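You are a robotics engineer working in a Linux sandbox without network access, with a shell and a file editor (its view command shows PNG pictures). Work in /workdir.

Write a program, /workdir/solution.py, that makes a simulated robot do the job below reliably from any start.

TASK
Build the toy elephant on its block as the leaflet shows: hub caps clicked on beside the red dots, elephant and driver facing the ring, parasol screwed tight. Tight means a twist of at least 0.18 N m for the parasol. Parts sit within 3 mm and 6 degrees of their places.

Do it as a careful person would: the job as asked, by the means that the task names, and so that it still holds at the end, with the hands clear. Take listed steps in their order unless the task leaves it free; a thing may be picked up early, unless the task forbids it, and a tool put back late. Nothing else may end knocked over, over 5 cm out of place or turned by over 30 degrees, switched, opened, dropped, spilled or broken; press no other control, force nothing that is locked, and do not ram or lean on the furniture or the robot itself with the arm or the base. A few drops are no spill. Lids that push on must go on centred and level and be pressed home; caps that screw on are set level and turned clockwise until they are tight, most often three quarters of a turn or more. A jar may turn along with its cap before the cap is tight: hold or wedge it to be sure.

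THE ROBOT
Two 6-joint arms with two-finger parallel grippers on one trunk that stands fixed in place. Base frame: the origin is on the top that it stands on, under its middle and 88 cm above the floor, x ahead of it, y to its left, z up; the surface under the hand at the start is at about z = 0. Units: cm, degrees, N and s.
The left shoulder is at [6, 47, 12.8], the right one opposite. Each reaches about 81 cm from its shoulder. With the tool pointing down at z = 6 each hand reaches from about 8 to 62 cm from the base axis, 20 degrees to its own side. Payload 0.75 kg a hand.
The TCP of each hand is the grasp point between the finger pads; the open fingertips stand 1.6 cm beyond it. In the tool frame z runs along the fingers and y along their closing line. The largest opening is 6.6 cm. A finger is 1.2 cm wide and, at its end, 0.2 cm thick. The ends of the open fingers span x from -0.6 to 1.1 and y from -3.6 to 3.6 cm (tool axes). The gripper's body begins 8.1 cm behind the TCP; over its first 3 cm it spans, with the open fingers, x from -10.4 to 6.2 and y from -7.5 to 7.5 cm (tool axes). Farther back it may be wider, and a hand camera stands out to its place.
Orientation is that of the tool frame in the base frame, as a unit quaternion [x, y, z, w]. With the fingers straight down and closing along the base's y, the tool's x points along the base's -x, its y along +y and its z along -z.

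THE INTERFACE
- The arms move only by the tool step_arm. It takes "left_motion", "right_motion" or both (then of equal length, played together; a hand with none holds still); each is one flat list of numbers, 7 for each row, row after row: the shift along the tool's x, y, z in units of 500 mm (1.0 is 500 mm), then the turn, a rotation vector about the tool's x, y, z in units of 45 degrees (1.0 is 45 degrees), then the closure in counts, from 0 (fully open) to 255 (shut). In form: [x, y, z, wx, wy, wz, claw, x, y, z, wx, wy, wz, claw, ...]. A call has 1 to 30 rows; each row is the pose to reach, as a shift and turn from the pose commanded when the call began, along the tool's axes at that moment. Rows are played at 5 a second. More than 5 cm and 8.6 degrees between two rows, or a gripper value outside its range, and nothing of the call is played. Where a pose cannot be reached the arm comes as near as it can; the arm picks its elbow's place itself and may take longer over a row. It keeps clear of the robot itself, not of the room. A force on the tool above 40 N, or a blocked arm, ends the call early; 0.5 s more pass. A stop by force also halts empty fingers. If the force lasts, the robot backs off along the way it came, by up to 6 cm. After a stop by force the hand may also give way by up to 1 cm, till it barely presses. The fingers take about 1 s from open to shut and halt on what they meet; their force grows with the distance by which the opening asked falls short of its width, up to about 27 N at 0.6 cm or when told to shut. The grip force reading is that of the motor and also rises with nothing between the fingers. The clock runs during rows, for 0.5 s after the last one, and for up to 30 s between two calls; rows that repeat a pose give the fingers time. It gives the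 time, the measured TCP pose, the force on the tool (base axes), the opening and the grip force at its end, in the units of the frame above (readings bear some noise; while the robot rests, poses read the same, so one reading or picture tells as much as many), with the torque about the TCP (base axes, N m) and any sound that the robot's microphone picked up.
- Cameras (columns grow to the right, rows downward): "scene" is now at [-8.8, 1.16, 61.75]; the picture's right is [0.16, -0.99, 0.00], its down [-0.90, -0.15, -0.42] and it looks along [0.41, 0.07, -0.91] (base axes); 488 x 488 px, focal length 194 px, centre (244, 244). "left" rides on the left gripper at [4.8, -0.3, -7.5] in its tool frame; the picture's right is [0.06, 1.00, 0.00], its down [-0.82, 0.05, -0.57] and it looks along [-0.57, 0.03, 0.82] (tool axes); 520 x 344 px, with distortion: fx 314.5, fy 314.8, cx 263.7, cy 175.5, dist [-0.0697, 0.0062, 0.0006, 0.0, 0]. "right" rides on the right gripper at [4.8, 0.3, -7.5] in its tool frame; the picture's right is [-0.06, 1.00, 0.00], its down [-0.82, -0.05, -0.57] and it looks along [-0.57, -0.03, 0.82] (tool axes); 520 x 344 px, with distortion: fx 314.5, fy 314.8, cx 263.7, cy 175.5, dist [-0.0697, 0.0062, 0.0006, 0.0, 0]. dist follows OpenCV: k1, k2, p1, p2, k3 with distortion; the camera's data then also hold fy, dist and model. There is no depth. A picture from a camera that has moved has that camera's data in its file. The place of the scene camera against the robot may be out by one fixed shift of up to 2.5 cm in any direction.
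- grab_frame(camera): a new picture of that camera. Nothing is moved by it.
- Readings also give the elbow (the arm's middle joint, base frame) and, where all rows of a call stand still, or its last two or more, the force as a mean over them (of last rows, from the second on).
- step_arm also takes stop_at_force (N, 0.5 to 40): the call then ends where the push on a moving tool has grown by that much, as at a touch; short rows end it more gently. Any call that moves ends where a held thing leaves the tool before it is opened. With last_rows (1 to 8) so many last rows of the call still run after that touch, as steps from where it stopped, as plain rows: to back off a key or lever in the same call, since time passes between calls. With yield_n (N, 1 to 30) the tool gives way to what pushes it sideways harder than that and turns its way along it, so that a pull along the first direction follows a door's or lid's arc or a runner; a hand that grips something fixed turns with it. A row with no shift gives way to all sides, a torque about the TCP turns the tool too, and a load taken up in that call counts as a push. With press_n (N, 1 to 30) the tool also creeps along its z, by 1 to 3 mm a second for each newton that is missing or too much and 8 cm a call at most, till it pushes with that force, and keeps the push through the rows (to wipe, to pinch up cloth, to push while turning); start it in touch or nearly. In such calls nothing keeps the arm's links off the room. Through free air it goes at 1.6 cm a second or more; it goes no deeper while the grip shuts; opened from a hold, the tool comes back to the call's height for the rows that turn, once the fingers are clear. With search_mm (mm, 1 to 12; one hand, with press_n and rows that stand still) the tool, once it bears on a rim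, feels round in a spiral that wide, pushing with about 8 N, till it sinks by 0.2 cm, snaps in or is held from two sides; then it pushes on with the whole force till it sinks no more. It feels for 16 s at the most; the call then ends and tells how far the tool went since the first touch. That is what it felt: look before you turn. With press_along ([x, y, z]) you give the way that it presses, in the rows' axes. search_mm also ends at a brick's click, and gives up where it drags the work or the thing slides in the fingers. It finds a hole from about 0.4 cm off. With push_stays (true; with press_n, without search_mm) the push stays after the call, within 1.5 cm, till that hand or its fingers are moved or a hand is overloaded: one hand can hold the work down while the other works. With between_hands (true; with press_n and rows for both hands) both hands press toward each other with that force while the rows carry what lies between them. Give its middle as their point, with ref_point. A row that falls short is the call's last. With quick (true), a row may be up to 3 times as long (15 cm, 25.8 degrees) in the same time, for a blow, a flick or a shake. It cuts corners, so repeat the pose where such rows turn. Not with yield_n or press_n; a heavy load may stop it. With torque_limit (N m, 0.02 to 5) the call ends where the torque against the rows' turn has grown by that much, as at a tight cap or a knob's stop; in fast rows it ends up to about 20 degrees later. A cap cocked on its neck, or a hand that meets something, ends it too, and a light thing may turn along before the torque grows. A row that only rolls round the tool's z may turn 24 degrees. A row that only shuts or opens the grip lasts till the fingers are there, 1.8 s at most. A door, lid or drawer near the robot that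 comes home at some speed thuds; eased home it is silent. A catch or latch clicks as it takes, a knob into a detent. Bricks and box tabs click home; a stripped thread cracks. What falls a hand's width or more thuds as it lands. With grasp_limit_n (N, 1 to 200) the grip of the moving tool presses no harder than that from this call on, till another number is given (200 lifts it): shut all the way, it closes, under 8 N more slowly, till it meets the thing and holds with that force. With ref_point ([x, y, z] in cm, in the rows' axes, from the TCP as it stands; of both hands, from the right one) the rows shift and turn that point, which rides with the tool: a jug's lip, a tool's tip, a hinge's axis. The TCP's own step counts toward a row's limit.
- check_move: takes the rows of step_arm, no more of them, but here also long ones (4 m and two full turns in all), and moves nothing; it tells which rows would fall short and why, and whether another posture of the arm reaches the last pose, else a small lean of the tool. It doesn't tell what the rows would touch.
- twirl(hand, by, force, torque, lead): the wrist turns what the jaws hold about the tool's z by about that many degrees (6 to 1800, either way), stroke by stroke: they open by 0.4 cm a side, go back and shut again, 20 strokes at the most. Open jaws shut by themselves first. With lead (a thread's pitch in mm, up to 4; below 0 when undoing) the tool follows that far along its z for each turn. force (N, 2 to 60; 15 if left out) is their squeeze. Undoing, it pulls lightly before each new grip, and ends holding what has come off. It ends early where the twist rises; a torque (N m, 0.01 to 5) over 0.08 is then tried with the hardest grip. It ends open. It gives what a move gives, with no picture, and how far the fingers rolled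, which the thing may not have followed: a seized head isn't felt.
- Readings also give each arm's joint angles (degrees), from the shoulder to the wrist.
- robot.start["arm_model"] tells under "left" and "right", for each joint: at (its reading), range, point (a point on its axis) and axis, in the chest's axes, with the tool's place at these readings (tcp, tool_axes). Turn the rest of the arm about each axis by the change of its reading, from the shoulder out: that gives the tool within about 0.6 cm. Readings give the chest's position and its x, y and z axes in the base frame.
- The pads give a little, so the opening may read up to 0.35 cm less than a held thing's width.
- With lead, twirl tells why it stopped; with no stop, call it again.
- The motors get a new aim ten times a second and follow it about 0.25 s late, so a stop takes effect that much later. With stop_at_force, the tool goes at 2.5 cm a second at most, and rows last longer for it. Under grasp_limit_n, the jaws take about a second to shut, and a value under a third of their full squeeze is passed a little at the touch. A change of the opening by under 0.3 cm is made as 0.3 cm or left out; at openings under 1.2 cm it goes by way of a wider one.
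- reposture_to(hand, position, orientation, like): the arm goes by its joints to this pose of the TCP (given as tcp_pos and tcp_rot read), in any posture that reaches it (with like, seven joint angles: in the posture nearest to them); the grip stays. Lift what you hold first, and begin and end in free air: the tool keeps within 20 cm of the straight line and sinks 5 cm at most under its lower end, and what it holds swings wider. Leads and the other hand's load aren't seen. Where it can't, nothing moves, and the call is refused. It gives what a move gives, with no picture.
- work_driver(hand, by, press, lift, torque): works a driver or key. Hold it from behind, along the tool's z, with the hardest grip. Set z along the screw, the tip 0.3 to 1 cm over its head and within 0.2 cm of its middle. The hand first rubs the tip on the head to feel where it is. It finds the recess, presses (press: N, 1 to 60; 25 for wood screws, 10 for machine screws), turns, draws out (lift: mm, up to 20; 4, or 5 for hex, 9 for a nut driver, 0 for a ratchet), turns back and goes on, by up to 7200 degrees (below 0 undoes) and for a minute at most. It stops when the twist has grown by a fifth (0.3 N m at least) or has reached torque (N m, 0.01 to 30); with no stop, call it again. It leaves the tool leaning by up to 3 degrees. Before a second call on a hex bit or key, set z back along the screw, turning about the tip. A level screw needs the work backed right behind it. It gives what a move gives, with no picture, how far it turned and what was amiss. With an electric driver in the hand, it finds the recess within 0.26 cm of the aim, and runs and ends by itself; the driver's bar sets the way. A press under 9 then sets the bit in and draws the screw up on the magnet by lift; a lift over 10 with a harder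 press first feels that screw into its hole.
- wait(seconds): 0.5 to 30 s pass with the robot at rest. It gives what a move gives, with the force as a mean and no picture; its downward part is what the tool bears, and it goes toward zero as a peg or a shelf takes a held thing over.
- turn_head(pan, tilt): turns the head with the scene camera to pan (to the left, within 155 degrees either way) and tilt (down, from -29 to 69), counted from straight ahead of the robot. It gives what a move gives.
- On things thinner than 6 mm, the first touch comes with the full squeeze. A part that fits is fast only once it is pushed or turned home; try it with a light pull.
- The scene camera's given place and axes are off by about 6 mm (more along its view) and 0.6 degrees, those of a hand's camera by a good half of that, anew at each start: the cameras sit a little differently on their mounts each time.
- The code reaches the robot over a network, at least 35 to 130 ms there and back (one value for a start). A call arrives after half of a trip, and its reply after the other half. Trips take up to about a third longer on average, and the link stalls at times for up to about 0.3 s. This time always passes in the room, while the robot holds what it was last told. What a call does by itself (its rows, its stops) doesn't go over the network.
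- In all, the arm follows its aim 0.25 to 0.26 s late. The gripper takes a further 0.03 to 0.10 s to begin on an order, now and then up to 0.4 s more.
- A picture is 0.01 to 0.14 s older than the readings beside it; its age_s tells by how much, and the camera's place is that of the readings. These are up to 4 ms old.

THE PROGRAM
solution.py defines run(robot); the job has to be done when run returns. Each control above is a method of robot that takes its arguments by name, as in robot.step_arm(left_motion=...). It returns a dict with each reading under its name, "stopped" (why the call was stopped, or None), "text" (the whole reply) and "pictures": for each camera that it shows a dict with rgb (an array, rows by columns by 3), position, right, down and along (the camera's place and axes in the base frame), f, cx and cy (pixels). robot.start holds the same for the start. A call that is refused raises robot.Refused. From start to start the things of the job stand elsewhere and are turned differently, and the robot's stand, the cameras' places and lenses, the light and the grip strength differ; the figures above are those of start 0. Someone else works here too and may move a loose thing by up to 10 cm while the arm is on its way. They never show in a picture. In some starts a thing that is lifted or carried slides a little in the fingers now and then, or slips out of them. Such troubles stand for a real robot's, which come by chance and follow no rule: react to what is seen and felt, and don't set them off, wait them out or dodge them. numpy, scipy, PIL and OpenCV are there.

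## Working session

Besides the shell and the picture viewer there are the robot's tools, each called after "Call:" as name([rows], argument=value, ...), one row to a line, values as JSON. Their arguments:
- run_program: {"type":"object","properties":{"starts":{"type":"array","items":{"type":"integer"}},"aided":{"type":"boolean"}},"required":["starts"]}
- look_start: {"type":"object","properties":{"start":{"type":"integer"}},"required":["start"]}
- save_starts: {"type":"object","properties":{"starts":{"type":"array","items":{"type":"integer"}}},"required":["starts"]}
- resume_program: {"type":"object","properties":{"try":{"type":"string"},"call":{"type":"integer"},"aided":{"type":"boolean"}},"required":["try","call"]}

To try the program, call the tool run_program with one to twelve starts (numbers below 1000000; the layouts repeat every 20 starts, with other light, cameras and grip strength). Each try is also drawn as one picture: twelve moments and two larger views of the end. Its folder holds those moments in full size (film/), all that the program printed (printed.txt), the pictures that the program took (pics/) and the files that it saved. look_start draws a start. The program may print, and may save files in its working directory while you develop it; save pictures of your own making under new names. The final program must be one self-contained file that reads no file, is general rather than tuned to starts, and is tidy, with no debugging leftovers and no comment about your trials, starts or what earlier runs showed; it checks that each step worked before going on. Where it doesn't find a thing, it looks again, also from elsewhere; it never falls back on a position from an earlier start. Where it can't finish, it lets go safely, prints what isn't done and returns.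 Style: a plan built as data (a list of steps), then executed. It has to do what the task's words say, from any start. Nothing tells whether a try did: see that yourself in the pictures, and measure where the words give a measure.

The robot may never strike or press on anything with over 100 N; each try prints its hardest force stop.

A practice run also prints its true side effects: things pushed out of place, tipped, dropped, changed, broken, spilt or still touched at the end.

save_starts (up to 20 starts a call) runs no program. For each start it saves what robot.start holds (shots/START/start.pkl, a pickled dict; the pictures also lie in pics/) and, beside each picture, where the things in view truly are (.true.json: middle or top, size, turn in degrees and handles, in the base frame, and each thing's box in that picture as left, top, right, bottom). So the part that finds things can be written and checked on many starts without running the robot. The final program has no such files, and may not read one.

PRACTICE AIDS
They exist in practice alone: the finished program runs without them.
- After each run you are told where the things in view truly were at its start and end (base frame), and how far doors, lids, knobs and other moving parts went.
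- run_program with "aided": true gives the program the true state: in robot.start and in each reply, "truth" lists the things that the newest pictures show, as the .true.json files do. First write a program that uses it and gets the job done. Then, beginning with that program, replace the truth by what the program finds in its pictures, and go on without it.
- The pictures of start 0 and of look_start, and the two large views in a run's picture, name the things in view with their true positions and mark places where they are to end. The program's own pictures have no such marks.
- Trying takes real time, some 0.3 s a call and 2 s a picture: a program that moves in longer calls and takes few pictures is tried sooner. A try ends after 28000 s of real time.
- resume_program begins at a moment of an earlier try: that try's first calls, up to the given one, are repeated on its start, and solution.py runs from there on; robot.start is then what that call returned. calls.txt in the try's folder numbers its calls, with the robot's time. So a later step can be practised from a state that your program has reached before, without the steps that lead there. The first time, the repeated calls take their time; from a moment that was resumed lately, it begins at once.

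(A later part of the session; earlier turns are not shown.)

```bash
cd /workdir; ls; ls dev src runs; wc -l dev/*.py src/*.py; cat src/a_geometry.py src/b_shapes.py src/d_vision.py
```

```text
dev
pics
runs
shots
solution.py
src
start0
dev:
an1.py
an2.py
an3.py
ba.py
base0.py
kin0.py
kinerr.py
kinfit.py
lib.py
m_cart.py
sheet.py
zoom.py

runs:
002_start1
003_start1
004_start1
005_start1
005_start21
005_start41
006_start0
006_start21
006_start41

src:
a_geometry.py
b_shapes.py
d_vision.py
   18 dev/an1.py
   16 dev/an2.py
    9 dev/an3.py
   83 dev/ba.py
   97 dev/base0.py
   20 dev/kin0.py
   25 dev/kinerr.py
   43 dev/kinfit.py
   21 dev/lib.py
   32 dev/m_cart.py
   14 dev/sheet.py
   10 dev/zoom.py
   92 src/a_geometry.py
   94 src/b_shapes.py
  122 src/d_vision.py
  696 total
import time
from collections import namedtuple

import cv2
import numpy as np
from scipy import ndimage
from scipy.spatial.transform import Rotation

# ---------------------------------------------------------------- geometry
# Lengths are in cm and angles in degrees. A pose is a 4 x 4 matrix.

X, Y, Z = np.eye(3)
inv = np.linalg.inv
norm = np.linalg.norm


def unit(v):
    v = np.asarray(v, float)
    return v / norm(v)


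def shift(x, y=None, z=None):
    pose = np.eye(4)
    pose[:3, 3] = x if y is None else (x, y, z)
    return pose


def turn(rotvec):
    pose = np.eye(4)
    pose[:3, :3] = cv2.Rodrigues(np.radians(np.asarray(rotvec, float)))[0]
    return pose


def rx(angle):
    return turn(X * angle)


def ry(angle):
    return turn(Y * angle)


def rz(angle):
    return turn(Z * angle)


def nudge(twist):
    """The pose of a shift (first three numbers) and a rotation vector (last three)."""
    pose = turn(twist[3:6])
    pose[:3, 3] = twist[:3]
    return pose


def twist_of(pose):
    return np.r_[pose[:3, 3], Rotation.from_matrix(pose[:3, :3]).as_rotvec(degrees=True)]


def frame(origin, z, x):
    """The pose at origin with this z axis and its x axis as near to x as can be."""
    z = unit(z)
    x = unit(np.asarray(x, float) - z * np.dot(x, z))
    pose = shift(origin)
    pose[:3, :3] = np.column_stack([x, np.cross(z, x), z])
    return pose


def apply(pose, points):
    return np.asarray(points, float) @ pose[:3, :3].T + pose[:3, 3]


def about(point, rotation):
    """This rotation, carried out about a point."""
    return shift(point) @ rotation @ shift(-np.asarray(point, float))


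def heading(v):
    return np.degrees(np.arctan2(v[1], v[0]))


def angle_between(a, b):
    return np.degrees(np.arctan2(norm(np.cross(a, b)), np.dot(a, b)))


def wrap(angle):
    return (angle + 180) % 360 - 180


def turn_onto(a, b):
    """The smallest rotation that takes direction a to direction b."""
    axis = np.cross(a, b)
    return turn(axis / max(norm(axis), 1e-12) * angle_between(a, b))


# ---------------------------------------------------------------- shapes

BRASS, WOOD, RED, GREEN, WHITE, BLACK, HOLE = range(7)
Solid = namedtuple("Solid", "vertices faces colour weight")


def loft(rings, colour=BRASS, weight=1.0, closed=False):
    """A solid through rings of points, each counter-clockwise about the way to the next."""
    rings = np.asarray(rings, float)
    count, n = rings.shape[:2]
    here, ahead = np.arange(n), (np.arange(n) + 1) % n
    faces = []
    for k in range(count if closed else count - 1):
        low, high = k * n, (k + 1) % count * n
        faces += [np.c_[low + here, low + ahead, high + ahead], np.c_[low + here, high + ahead, high + here]]
    vertices = rings.reshape(-1, 3)
    if not closed:
        top = (count - 1) * n
        faces += [np.c_[ahead, here, np.full(n, count * n)], np.c_[top + here, top + ahead, np.full(n, count * n + 1)]]
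        vertices = np.vstack([vertices, rings[0].mean(0), rings[-1].mean(0)])
    return Solid(vertices, np.vstack(faces), colour, weight)


def placed(pose, solid):
    return solid._replace(vertices=apply(pose, solid.vertices))


def lathe(profile, pose=np.eye(4), sides=24, **kind):
    """A solid turned about z from (radius, height) pairs that run up its outside."""
    a = np.arange(sides) * 2 * np.pi / sides
    return placed(pose, loft([np.c_[r * np.cos(a), r * np.sin(a), np.full(sides, z)] for r, z in profile], **kind))


def prism(outline, low, high, pose=np.eye(4), **kind):
    return placed(pose, loft([np.c_[outline, np.full(len(outline), z)] for z in (low, high)], **kind))


def box(low, high, **kind):
    (x0, y0, z0), (x1, y1, z1) = np.minimum(low, high), np.maximum(low, high)
    return prism([(x0, y0), (x1, y0), (x1, y1), (x0, y1)], z0, z1, **kind)


def egg(radii, pose, sides=24, **kind):
    a = np.linspace(0, np.pi, sides // 2 + 2)[1:-1]
    return lathe(zip(np.sin(a), -np.cos(a)), pose @ np.diag([*radii, 1]), sides, **kind)


def hose(points, radii, sides=12, **kind):
    """A bent rod through these points."""
    points = np.asarray(points, float)
    ways = np.gradient(points, axis=0)
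    across = Y if abs(unit(ways[0])[1]) < 0.8 else Z
    a = np.arange(sides) * 2 * np.pi / sides
    circle = np.c_[np.cos(a), np.sin(a), np.zeros(sides)]
    return loft([apply(frame(p, way, across), circle * r) for p, way, r in zip(points, ways, radii)], **kind)


def spot(radius, pose, colour, weight=1.0):
    """A painted dot or the mouth of a hole, facing along z."""
    return lathe([(radius, -0.02), (radius, 0.004)], pose, 16, colour=colour, weight=weight)


def rounded(length, width, radius):
    a = np.radians(np.linspace(0, 90, 6))
    corner = np.c_[length / 2 - radius + radius * np.cos(a), width / 2 - radius + radius * np.sin(a)]
    half = np.vstack([corner, corner[::-1] * (-1, 1)])
    return np.vstack([half, -half])


class Shape:
    """A thing made of solids, with the edges that may show in a picture."""

    def __init__(self, *solids):
        self.solids = solids
        starts = np.cumsum([0] + [len(s.vertices) for s in solids])
        self.vertices = np.vstack([s.vertices for s in solids])
        self.faces = np.vstack([s.faces + k for s, k in zip(solids, starts)])
        corners = self.vertices[self.faces]
        normals = np.cross(corners[:, 1] - corners[:, 0], corners[:, 2] - corners[:, 0])
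        self.normals = normals / np.maximum(norm(normals, axis=1, keepdims=True), 1e-12)
        self.centres = corners.mean(1)
        self.face_colour = np.concatenate([np.full(len(s.faces), s.colour) for s in solids])
        face_weight = np.concatenate([np.full(len(s.faces), s.weight) for s in solids])
        halves = np.stack([self.faces, np.roll(self.faces, -1, 1)], 2).reshape(-1, 2)
        order = np.argsort(halves.min(1) * len(self.vertices) + halves.max(1), kind="stable").reshape(-1, 2)
        self.edges, self.edge_faces = halves[order[:, 0]], order // 3
        first, second = self.edge_faces.T
        self.sharp = (self.normals[first] * self.normals[second]).sum(1) < np.cos(np.radians(40))
        self.edge_weight = face_weight[first]

    def facing(self, eye):
        return ((eye - self.centres) * self.normals).sum(1) > 0


# ---------------------------------------------------------------- pictures


class Picture:
    """One camera picture with its lens and the camera's pose as the robot reads it."""

    def __init__(self, data):
        self.rgb = np.asarray(data["rgb"])
        self.height, self.width = self.rgb.shape[:2]
        self.focal = np.array([data["f"], data.get("fy", data["f"])])
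        self.centre = np.array([data["cx"], data["cy"]])
        self.dist = np.asarray(data.get("dist", np.zeros(5)), float)
        self.read_pose = frame(data["position"], data["along"], data["right"])
        self.smooth = cv2.GaussianBlur(self.rgb.astype(np.float32), (0, 0), 0.7)

    def project(self, points):
        """Pixels of points in the camera's frame."""
        xy = points[..., :2] / np.maximum(points[..., 2:], 0.1)
        x, y = xy[..., 0], xy[..., 1]
        r2 = np.minimum(x * x + y * y, 3.0)
        k1, k2, p1, p2, k3 = self.dist
        gain = 1 + r2 * (k1 + r2 * (k2 + r2 * k3))
        bent = np.stack([x * gain + 2 * p1 * x * y + p2 * (r2 + 2 * x * x),
                         y * gain + p1 * (r2 + 2 * y * y) + 2 * p2 * x * y], -1)
        return bent * self.focal + self.centre

    def rays(self, pixels):
        """Directions, in the camera's frame, that these pixels look along."""
        pixels = np.asarray(pixels, float)
        ray = np.concatenate([(pixels - self.centre) / self.focal, np.ones(pixels.shape[:-1] + (1,))], -1)
        for _ in range(6):
            ray[..., :2] += (pixels - self.project(ray)) / self.focal
        return ray

    def inside(self, pixels, border=3):
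        return ((pixels > border) & (pixels < np.array([self.width, self.height]) - 1 - border)).all(-1)


def sample(image, pixels):
    pixels = np.asarray(pixels, np.float32)
    return cv2.remap(image, pixels[..., 0], pixels[..., 1], cv2.INTER_LINEAR, borderMode=cv2.BORDER_REPLICATE)


def covered(points, bodies, slack=0.06):
    """Which points (camera frame) lie behind a face of these (shape, pose) pairs."""
    hidden = np.zeros(len(points), bool)
    flat = points[:, :2] / points[:, 2:]
    for shape, pose in bodies:
        corners = apply(pose, shape.vertices)[shape.faces[shape.facing(inv(pose)[:3, 3])]]
        corners = corners[corners[..., 2].min(1) > 0.3]
        if not len(corners):
            continue
        seen = corners[..., :2] / corners[..., 2:]
        low, high = seen.min(1), seen.max(1)
        near = np.flatnonzero(((flat >= low.min(0)) & (flat <= high.max(0))).all(1) & ~hidden)
        u, v = flat[near, :1], flat[near, 1:]
        i, j = np.nonzero((u >= low[:, 0]) & (u <= high[:, 0]) & (v >= low[:, 1]) & (v <= high[:, 1]))
        i = near[i]
        arms = seen[j] - flat[i, None]
        after, last = np.roll(arms, -1, 1), np.roll(arms, -2, 1)
        share = after[..., 0] * last[..., 1] - after[..., 1] * last[..., 0]
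        share /= share.sum(1, keepdims=True) - 1e-18
        depth = 1 / np.maximum((share / corners[j, :, 2]).sum(1), 1e-9)
        hidden[i[(share > -1e-6).all(1) & (depth < points[i, 2] - slack)]] = True
    return hidden


Edges = namedtuple("Edges", "ends along points pixels normals weights colours outline")


def visible_edges(picture, shape, pose, bodies, spacing=3.0):
    """Points along the outline and the creases of a shape that the picture should show."""
    front = shape.facing(inv(pose)[:3, 3])[shape.edge_faces]
    outline = front[:, 0] != front[:, 1]
    chosen = np.flatnonzero((outline | (shape.sharp & front.all(1))) & (shape.edge_weight > 0))
    ends = np.where(front[chosen, :1], shape.edges[chosen], shape.edges[chosen, ::-1])
    corners = apply(pose, shape.vertices)
    lengths = norm(picture.project(corners[ends[:, 1]]) - picture.project(corners[ends[:, 0]]), axis=1)
    run = np.cumsum(np.minimum(lengths, 600) * (corners[ends, 2].min(1) > 0.5))
    marks = np.arange(spacing / 2, run[-1] if len(run) else 0, spacing)
    k = np.searchsorted(run, marks)
    before = np.r_[0, run][k]
    along = ((marks - before) / (run[k] - before))[:, None]
    ends, chosen = ends[k], chosen[k]
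    a, b = corners[ends[:, 0]], corners[ends[:, 1]]
    points = a + (b - a) * along
    pixels = picture.project(points)
    way = picture.project(points + (b - a) * 1e-3) - pixels
    normals = np.c_[-way[:, 1], way[:, 0]] / np.maximum(norm(way, axis=1, keepdims=True), 1e-12)
    keep = picture.inside(pixels)
    lifted = points.copy()
    lifted[:, :2] += normals * points[:, 2:] / picture.focal * 0.3 * outline[chosen, None]
    keep[keep] = ~covered(lifted[keep], bodies)
    others = [body for body in bodies if body[0] is not shape or body[1] is not pose]
    for side in (-2.0, 2.0):
        beside = points[keep]
        beside[:, :2] += normals[keep] * beside[:, 2:] / picture.focal * side
        keep[keep] = ~covered(beside, others, slack=0.5)
    ends, along, chosen = ends[keep], along[keep], chosen[keep]
    own = shape.vertices[ends[:, 0]] * (1 - along) + shape.vertices[ends[:, 1]] * along
    return Edges(ends, along, own, pixels[keep], normals[keep],
                 shape.edge_weight[chosen] * np.where(outline[chosen], 1.0, 0.5),
                 shape.face_colour[shape.edge_faces[chosen, 0]], outline[chosen])


def find_edges(picture, edges, reach):
    """Where the picture has edges across each point: offsets, strengths, and which side is brighter."""
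    steps = np.arange(-reach - 1.5, reach + 1.6, 0.5)
    line = edges.pixels[:, None] + edges.normals[:, None] * steps[:, None]
    aside = (edges.normals[:, ::-1] * (1, -1))[:, None]
    colours = sum(sample(picture.smooth, line + aside * k) for k in (-1, 0, 1)) / 3
    slope = colours[:, 2:] - colours[:, :-2]
    power = norm(slope, axis=2)
    left, middle, right = power[:, :-2], power[:, 1:-1], power[:, 2:]
    peaks = np.where((middle > left) & (middle >= right), middle, 0)
    best = np.argsort(-peaks, axis=1)[:, :4]
    left, middle, right, strength = (np.take_along_axis(v, best, 1) for v in (left, middle, right, peaks))
    offsets = steps[best + 2] + 0.25 * (right - left) / np.maximum(2 * middle - left - right, 1e-3) * (strength > 0)
    brighter = np.take_along_axis(slope[:, 1:-1].sum(2), best, 1) / np.maximum(strength * 1.73, 1e-3)
    return offsets, strength ** 2 / (strength ** 2 + 12.0 ** 2), np.clip(brighter, -1, 1)
```

```bash
cd /workdir; cat dev/base0.py dev/lib.py dev/ba.py dev/m_cart.py dev/sheet.py dev/zoom.py
```

```text
import numpy as np, pickle, time, os
from scipy.spatial.transform import Rotation as Rot
np.set_printoptions(precision=2,suppress=True,linewidth=160)
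def unit(v):
    v=np.asarray(v,float); return v/np.linalg.norm(v)
def frame(z, x):
    z=unit(z); x=np.asarray(x,float); x=unit(x-z*(x@z)); return np.column_stack([x,np.cross(z,x),z])
def rz(d): return Rot.from_euler('z',d,degrees=True).as_matrix()
def ry(d): return Rot.from_euler('y',d,degrees=True).as_matrix()
def rx(d): return Rot.from_euler('x',d,degrees=True).as_matrix()
DOWN=np.diag([-1.,1,-1])
SH={'left':np.array([6,47,12.8]),'right':np.array([6,-47,12.8])}
SG={'left':-1,'right':1}
LIM=np.array([[-77,77],[-104,70],[2,178],[-175,175],[-105,126],[-175,175]],float)
def fk(h,q):
    s=SG[h]
    R=rz(s*q[0])@ry(q[1]); p=SH[h]+R@[5.955,0,30]
    R=R@ry(q[2]); p=p+R@[0,0,30]
    R=R@rz(s*q[3])@ry(q[4])@rz(s*q[5])
    return p+R@[0,0,19.98],R
def ik(h,p,R,flip=False):
    s=SG[h]; w=np.asarray(p)-R[:,2]*19.98-SH[h]
    q1=np.degrees(np.arctan2(w[1],w[0])); r=np.hypot(w[0],w[1]); d=np.hypot(r,w[2])
    a=np.hypot(5.955,30); off=np.degrees(np.arctan2(5.955,30))
    c=(d*d-a*a-900)/(2*a*30)
    if abs(c)>1: return None
    e=np.degrees(np.arccos(c))
    q2=np.degrees(np.arctan2(r,w[2]))-np.degrees(np.arctan2(30*np.sin(np.radians(e)),a+30*c))-off
    q3=e+off
    W=(rz(q1)@ry(q2+q3)).T@R
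    q5=np.degrees(np.arccos(np.clip(W[2,2],-1,1)))
    q4=np.degrees(np.arctan2(W[1,2],W[0,2])); q6=np.degrees(np.arctan2(W[2,1],-W[2,0]))
    if flip: q4,q5,q6=(q4+360)%360-180,-q5,(q6+360)%360-180
    return np.array([s*q1,q2,q3,s*q4,q5,s*q6])
def margin(q):
    return -99 if q is None else float(np.min(np.minimum(q-LIM[:,0],LIM[:,1]-q)))
CAMP={'left':np.array([4.8,-0.3,-7.5]),'right':np.array([4.8,0.3,-7.5])}
CAMA={'left':unit([-0.57,0.03,0.82]),'right':unit([-0.57,-0.03,0.82])}
class Bot:
    def __init__(s,robot):
        s.r=robot; s.last=robot.start; s.log=[]
        s.cmd={h:s.pose(h) for h in('left','right')}
        s.claw={'left':0,'right':0}
    def pose(s,h):
        return np.array(s.last[h+'_tcp_pos'],float),Rot.from_quat(s.last[h+'_tcp_rot']).as_matrix()
    def q(s,h):
        return np.array(s.last[h+'_joint angles'])[[0,1,3,4,5,6]]
    def play(s,h,poses,claw=None,**kw):
        if claw is None: claw=s.claw[h]
        for i in range(0,len(poses),30):
            p0,R0=s.cmd[h]; rows=[]
            for p,R in poses[i:i+30]:
                rows+=list(R0.T@(p-p0)/50)+list(Rot.from_matrix(R0.T@R).as_rotvec(degrees=True)/45)+[claw]
            s.last=s.r.step_arm(**{h+'_motion':[float(v) for v in rows]},**kw)
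            s.cmd[h]=poses[i:i+30][-1]; s.claw[h]=claw
            odd=[k for k in s.last if 'reach' in k]
            if s.last['stopped'] or odd:
                print('STOP',s.last['stopped'],[(k,s.last[k]) for k in odd]); s.cmd[h]=s.pose(h); return False
        return True
    def line(s,a,b,step=3.,turn=7.):
        (p0,R0),(p,R)=a,b
        d=np.asarray(p,float)-p0; w=Rot.from_matrix(R0.T@R).as_rotvec(degrees=True)
        n=int(max(1,np.ceil(np.linalg.norm(d)/step),np.ceil(np.linalg.norm(w)/turn)))
        return [(p0+d*k/n,R0@Rot.from_rotvec(w*k/n,degrees=True).as_matrix()) for k in range(1,n+1)]
    def move(s,h,p,R=None,claw=None,step=3.,turn=7.,hold=0,**kw):
        if R is None: R=s.cmd[h][1]
        P=s.line(s.cmd[h],(p,R),step,turn)
        return s.play(h,P+[P[-1]]*hold,claw,**kw)
    def jmove(s,h,p,R,safe=None):
        a=s.cmd[h]; p=np.asarray(p,float)
        pts=[a]
        if safe:
            pts.append((np.r_[a[0][:2],max(safe,a[0][2])],a[1])); pts.append((np.r_[p[:2],max(safe,p[2])],R))
        pts.append((p,R)); out=[]
        for u,v in zip(pts,pts[1:]):
            qa,qb=ik(h,*u),ik(h,*v)
            if qa is None or qb is None: out+=s.line(u,v); continue
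            for n in range(1,200):
                P=[fk(h,qa+(qb-qa)*k/n) for k in range(n+1)]
                if all(np.linalg.norm(x[0]-y[0])<4 and Rot.from_matrix(x[1].T@y[1]).magnitude()<np.radians(8) for x,y in zip(P,P[1:])): break
            out+=P[1:]
        return s.play(h,out+[out[-1]])
    def show(s,h,tag=''):
        p,R=s.pose(h); pc,Rc=s.cmd[h]
        print(tag,h,'t',s.last['clock'],'pos',p,'err',np.round(p-pc,2),np.round(Rot.from_matrix(R@Rc.T).as_rotvec(degrees=True),1),'F',s.last[h+'_ft_force'],'q',s.q(h))
    def snap(s,cam,tag=''):
        r=s.r.grab_frame(camera=cam)
        s.log.append((tag,cam,r,dict(s.last)))
        return r
    def view(s,h,P,az,tilt,D,tag,safe=17):
        R=rz(az)@ry(-tilt)@DOWN
        p=np.asarray(P,float)-R@CAMA[h]*D-R@CAMP[h]
        q=ik(h,p,R)
        if margin(q)<3: print('skip',tag,az,tilt,q); return
        s.jmove(h,p,R,safe); s.show(h,tag); s.snap(h,f'{tag} {az} {tilt}')
    def dump(s):
        pickle.dump(s.log,open('log.pkl','wb'))
import sys,os,pickle,json,glob
_src=''.join(open(f).read() for f in sorted(glob.glob('/workdir/src/*.py')))
open('/tmp/_all.py','w').write(_src)
exec(compile(_src,'/tmp/_all.py','exec'))
np.set_printoptions(precision=2,suppress=True,linewidth=180)
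from PIL import Image, ImageDraw
sys.path.insert(0,'/workdir/dev')
from sheet import sheet
def overlay(pic,bodies,scale=3,crop=None,hide=(),flip=True,spacing=3):
    im=Image.fromarray(pic.rgb).resize((pic.width*scale,pic.height*scale),Image.BICUBIC); D=ImageDraw.Draw(im)
    allp=[]
    for sh,T in bodies:
        e=visible_edges(pic,sh,T,list(bodies)+list(hide),spacing)
        for p,o in zip((e.pixels+0.5)*scale,e.outline):
            D.ellipse([p[0]-1,p[1]-1,p[0]+.5,p[1]+.5],fill=(255,0,255) if o else (0,255,255))
        allp.append(e.pixels)
    if crop:
        P=np.vstack(allp[:1]) if len(allp[0]) else np.array([[260,172]])
        c=(P.min(0)+P.max(0))/2*scale
        im=im.crop((int(c[0]-crop[0]*scale/2),int(c[1]-crop[1]*scale/2),int(c[0]+crop[0]*scale/2),int(c[1]+crop[1]*scale/2)))
    return im.rotate(180) if flip else im
"""offline bundle adjustment of shape parameters and camera poses"""
from lib import *
def finger_mask(pic):
    m=np.zeros((344,520),np.uint8)
    return m
def coarse(pic,shape,T,hide=(),reach=45,mask=None):
    """slide the edges over the picture; returns pose turned about the camera"""
    e=visible_edges(pic,shape,T,[(shape,T)]+list(hide),4)
    g=cv2.GaussianBlur(pic.smooth,(0,0),1.2)
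    gx,gy=cv2.Sobel(g,-1,1,0)/8,cv2.Sobel(g,-1,0,1)/8
    xx,yy,xy=(gx*gx).sum(2),(gy*gy).sum(2),(gx*gy).sum(2)
    n=xx+yy+16
    c2,s2=(xx-yy)/n,2*xy/n
    if mask is not None: c2=c2*~mask; s2=s2*~mask
    P=np.pad(np.dstack([c2,s2]),((reach,reach),(reach,reach),(0,0)))
    sc=np.zeros((2*reach+1,2*reach+1))
    for (u,v),nn,w in zip(np.round(e.pixels).astype(int),e.normals,e.weights):
        sc+=w*(P[v:v+2*reach+1,u:u+2*reach+1]@[nn[0]**2-nn[1]**2,2*nn[0]*nn[1]])
    j,i=np.unravel_index(sc.argmax(),sc.shape)
    c=e.pixels.mean(0)
    a,b=pic.rays([c,c+[i-reach,j-reach]])
    return turn_onto(a,b)@T, sc.max()/e.weights.sum()
def bundle(pics,Ts,build,par,free,sched=((8,3),(6,2),(4,1.5),(3,1),(3,.8),(2,.6)),hide=None,masks=None,sig=(1,5),psig=0.3,T0=None,verbose=True):
    """Ts: object pose in each camera; build(par)->list of solids"""
    par=dict(par); par0=dict(par); Ts=[t.copy() for t in Ts]; T0=T0 or [t.copy() for t in Ts]; n=len(pics); m=len(free); bloom=0
    for reach,s in sched:
        sh=Shape(*build(par)); dV=[]
        for k in free:
            p=dict(par); p[k]+=1e-3; dV.append((np.vstack([x.vertices for x in build(p)])-sh.vertices)/1e-3)
        dV=np.array(dV).reshape(m,len(sh.vertices),3); obs=[]
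        for i,(pic,T) in enumerate(zip(pics,Ts)):
            e=visible_edges(pic,sh,T,[(sh,T)]+(hide[i] if hide else []),2.5)
            if len(e.pixels)<3: obs.append(None); continue
            off,st,br=find_edges(pic,e,reach)
            w=e.weights.copy()
            if masks is not None: w*=~masks[i][tuple(np.round(e.pixels[:,::-1]).astype(int).T)]
            J=np.zeros((len(off),6+m))
            for k in range(6):
                d=np.zeros(6); d[k]=1e-3
                J[:,k]=((pic.project(apply(T@nudge(d),e.points))-e.pixels)*e.normals).sum(1)/1e-3
            dP=dV[:,e.ends[:,0]]*(1-e.along)+dV[:,e.ends[:,1]]*e.along
            J[:,6:]=np.einsum('knc,nc->nk',dP,J[:,:3])
            obs.append((off,st,br,w,J))
        x=np.zeros(6*n+m+1); x[-1]=bloom
        for it in range(5):
            H=np.zeros((len(x),len(x))); g=np.zeros(len(x)); stats=[]
            for i,o in enumerate(obs):
                ii=np.arange(6*i,6*i+6); pw=np.repeat([1/sig[0]**2,1/sig[1]**2],3)
                H[ii,ii]+=pw; g[ii]-=pw*(twist_of(inv(T0[i])@Ts[i])+x[ii])
                if o is None: stats.append((0,0)); continue
                off,st,br,w,J=o; idx=np.r_[ii,6*n+np.arange(m+1)]
                r=off+br*x[-1]-(J@x[idx[:-1]])[:,None]
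                a=st*np.exp(-r*r/(2*s*s)); tot=a.sum(1); a/=(tot+1e-12)[:,None]
                W=w*tot/(tot+0.15); rr=(a*r).sum(1); JJ=np.c_[J,-(a*br).sum(1)]
                H[np.ix_(idx,idx)]+=JJ.T@(JJ*W[:,None])/(s*s*3); g[idx]+=JJ.T@(W*rr)/(s*s*3)
                stats.append((W.sum()/w.sum(),np.sqrt((W*rr*rr).sum()/W.sum())))
            for k,name in enumerate(free):
                H[6*n+k,6*n+k]+=1/psig**2; g[6*n+k]-=(par[name]+x[6*n+k]-par0[name])/psig**2
            H[-1,-1]+=1/.3**2; g[-1]-=x[-1]/.3**2
            x+=np.linalg.solve(H,g)
        Ts=[T@nudge(x[6*i:6*i+6]) for i,T in enumerate(Ts)]; bloom=x[-1]
        for k,name in enumerate(free): par[name]+=x[6*n+k]
    sd=np.sqrt(np.diag(inv(H)))
    if verbose:
        print(' '.join(f'{k}={par[k]:.3f}({sd[6*n+i]:.3f})' for i,k in enumerate(free)),'bloom %.2f'%bloom)
        print('inl',np.array(stats)[:,0]); print('rms',np.array(stats)[:,1])
    return Ts,par,np.array(stats)
def dark_mask(pics):
    """finger region from the maximum over many pictures"""
    g=np.percentile(np.array([p.rgb.max(2) for p in pics]),85,axis=0)
    return g
def load(run,keys):
    L=pickle.load(open(f'/workdir/runs/{run}/log.pkl','rb')); out=[]
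    for i,e in enumerate(L):
        if any((isinstance(k,str) and e[0].startswith(k)) or k==i for k in keys):
            p=Picture(e[2]['pictures'][e[1]]); p.cam=e[1]; p.state=e[3]; p.tag=f'{i} {e[0]}'; p.truth=e[2].get('truth'); out.append(p)
    return out
def finger_region(run,cam):
    pics=[p for p in load(run,['']) if p.cam==cam and p.state[cam+'_opening']>6.4]
    A=np.array([cv2.GaussianBlur(p.rgb.astype(np.float32),(0,0),1.5) for p in pics])
    A=np.abs(A[...,2]-A[...,0])
    m=np.percentile(A,80,axis=0)<13
    return ndimage.binary_dilation(ndimage.binary_opening(m,iterations=2),iterations=4)
from ba import *
P=dict(L=14,W=6.4,rc=0.8,t=0.8,hx0=-2.4,hx1=2.6,hy=1.35,hr=0.36,dx0=-4.4,dx1=4.4,dy=-2.6,dr=0.4,ax=4.4,az=-1.45,ar=0.65,ay=3.1,br=0.34,
       bl=3.6,bw=3.2,H=5.7,cl=1.0,cy=3.9,cz=-0.3,ringx=-7.8,ringr=0.75,ringt=0.2,ringz=-0.4)
def build(p):
    g=lambda k:p[k]
    S=[prism(rounded(p['L'],p['W'],p['rc']),-p['t'],0)]
    S+=[spot(p['hr'],shift(x,y,0),HOLE) for x in (p['hx0'],p['hx1']) for y in (-p['hy'],p['hy'])]
    S+=[spot(p['dr'],shift(x,p['dy'],0),RED) for x in (p['dx0'],p['dx1'])]
    for x in (-p['ax'],p['ax']):
        S.append(lathe([(p['ar'],-p['ay']),(p['ar'],p['ay'])],shift(x,0,p['az'])@rx(90)))
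        S+=[spot(p['br'],shift(x,s*p['ay'],p['az'])@rx(-90*s),HOLE) for s in (1,-1)]
    S.append(box((-p['bl'],-p['bw'],-p['H']),(p['bl'],p['bw'],-p['t']),colour=WOOD))
    S+=[box((-p['cl'],s*p['bw'],-p['H']),(p['cl'],s*p['cy'],p['cz']),colour=WOOD) for s in (1,-1)]
    a=np.arange(10)*np.pi/5
    S.append(lathe(zip(p['ringr']+p['ringt']*np.cos(a),p['ringt']*np.sin(a)),shift(p['ringx'],0,p['ringz']),closed=True))
    return S
if __name__=='__main__':
    run=sys.argv[1]
    pics=[p for p in load(run,['cart']) if p.cam=='right']
    mask=finger_region(run,'right')
    W=shift(22.6,3,5.7); sh=Shape(*build(P))
    Ts=[]
    for p in pics:
        T=inv(p.read_pose)@W
        best=max((coarse(p,sh,about(T[:3,3],turn(unit(T[:3,3])*a))@T,mask=mask) for a in (-6,-3,0,3,6)),key=lambda r:r[1]); Ts.append(best[0])
    Ts,_,_=bundle(pics,Ts,build,P,[],masks=[mask]*len(pics))
    free=[k for k in P if k not in('W',)]
    Ts,par,_=bundle(pics,Ts,build,P,free,masks=[mask]*len(pics))
    Ts,par,_=bundle(pics,Ts,build,par,free,masks=[mask]*len(pics),sched=((3,1),(2,.7),(2,.5)))
    sh=Shape(*build(par))
    sheet([(p.tag,overlay(p,[(sh,T)],2,(320,240))) for p,T in list(zip(pics,Ts))[:12:2]],3,1)
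    pickle.dump((Ts,par),open(f'/tmp/cart_{run}.pkl','wb'))
import pickle,sys
from PIL import Image, ImageDraw
def sheet(ims,cols=3,scale=1.2,out='/tmp/a.png'):
    w=int(max(i.size[0] for t,i in ims)*scale); h=int(max(i.size[1] for t,i in ims)*scale)
    W=Image.new('RGB',(cols*w,((len(ims)+cols-1)//cols)*h)); D=ImageDraw.Draw(W)
    for k,(t,im) in enumerate(ims):
        W.paste(im.resize((int(im.size[0]*scale),int(im.size[1]*scale)),Image.LANCZOS),((k%cols)*w,(k//cols)*h))
        D.text(((k%cols)*w+4,(k//cols)*h+4),t,fill=(255,255,0))
    W.save(out)
if __name__=='__main__':
    L=pickle.load(open(f'runs/{sys.argv[1]}/log.pkl','rb'))
    keys=sys.argv[2].split(',')
    ims=[(f'{i} {e[0]}',Image.fromarray(e[2]['pictures'][e[1]]['rgb']).rotate(0 if e[1]=='scene' else 180)) for i,e in enumerate(L) if any(e[0].startswith(k) for k in keys) or str(i) in keys]
    sheet(ims,int(sys.argv[3]) if len(sys.argv)>3 else 3,float(sys.argv[4]) if len(sys.argv)>4 else 1.2, sys.argv[5] if len(sys.argv)>5 else '/tmp/a.png')
import pickle,sys
from PIL import Image, ImageDraw
sys.path.insert(0,'dev')
from sheet import sheet
# zoom.py run scale cols  idx:x:y:w:h ...   (coordinates in the rotated 520x344 picture)
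L=pickle.load(open(f'runs/{sys.argv[1]}/log.pkl','rb')); ims=[]
for a in sys.argv[4:]:
    i,x,y,w,h=map(int,a.split(':')); e=L[i]
    ims.append((a,Image.fromarray(e[2]['pictures'][e[1]]['rgb']).rotate(0 if e[1]=='scene' else 180).crop((x,y,x+w,y+h))))
sheet(ims,int(sys.argv[3]),float(sys.argv[2]))
```

View /workdir/start0/pics/000_scene.png

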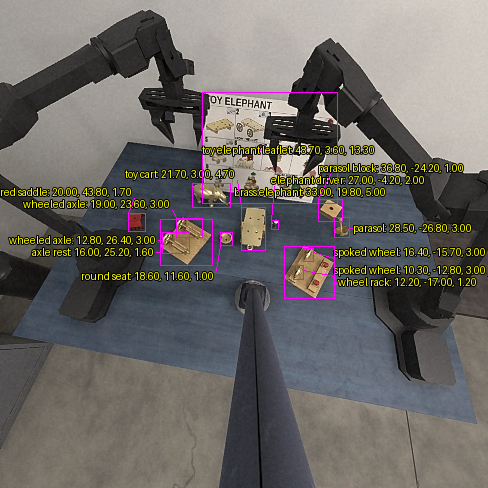

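```bash
cd /workdir; python3 dev/sheet.py 004_start1 3,4,10,11,51,52 3 1.2 /tmp/a.png; python3 dev/sheet.py 004_start1 16,17,18,19,20,21 3 1.2 /tmp/b.png;  python3 dev/sheet.py 004_start1 28,29,30,31,32,33 3 1.2 /tmp/c.png; ls runs/003_start1 runs/003_start1/pics | head -40
```

```text
runs/003_start1:
calls.txt
film
film.png
log.pkl
pics
printed.txt
solution.py

runs/003_start1/pics:
000_left.json
000_left.png
000_right.json
000_right.png
000_scene.json
000_scene.png
002_right.json
002_right.png
004_right.json
004_right.png
007_right.json
007_right.png
009_right.json
009_right.png
011_right.json
011_right.png
```

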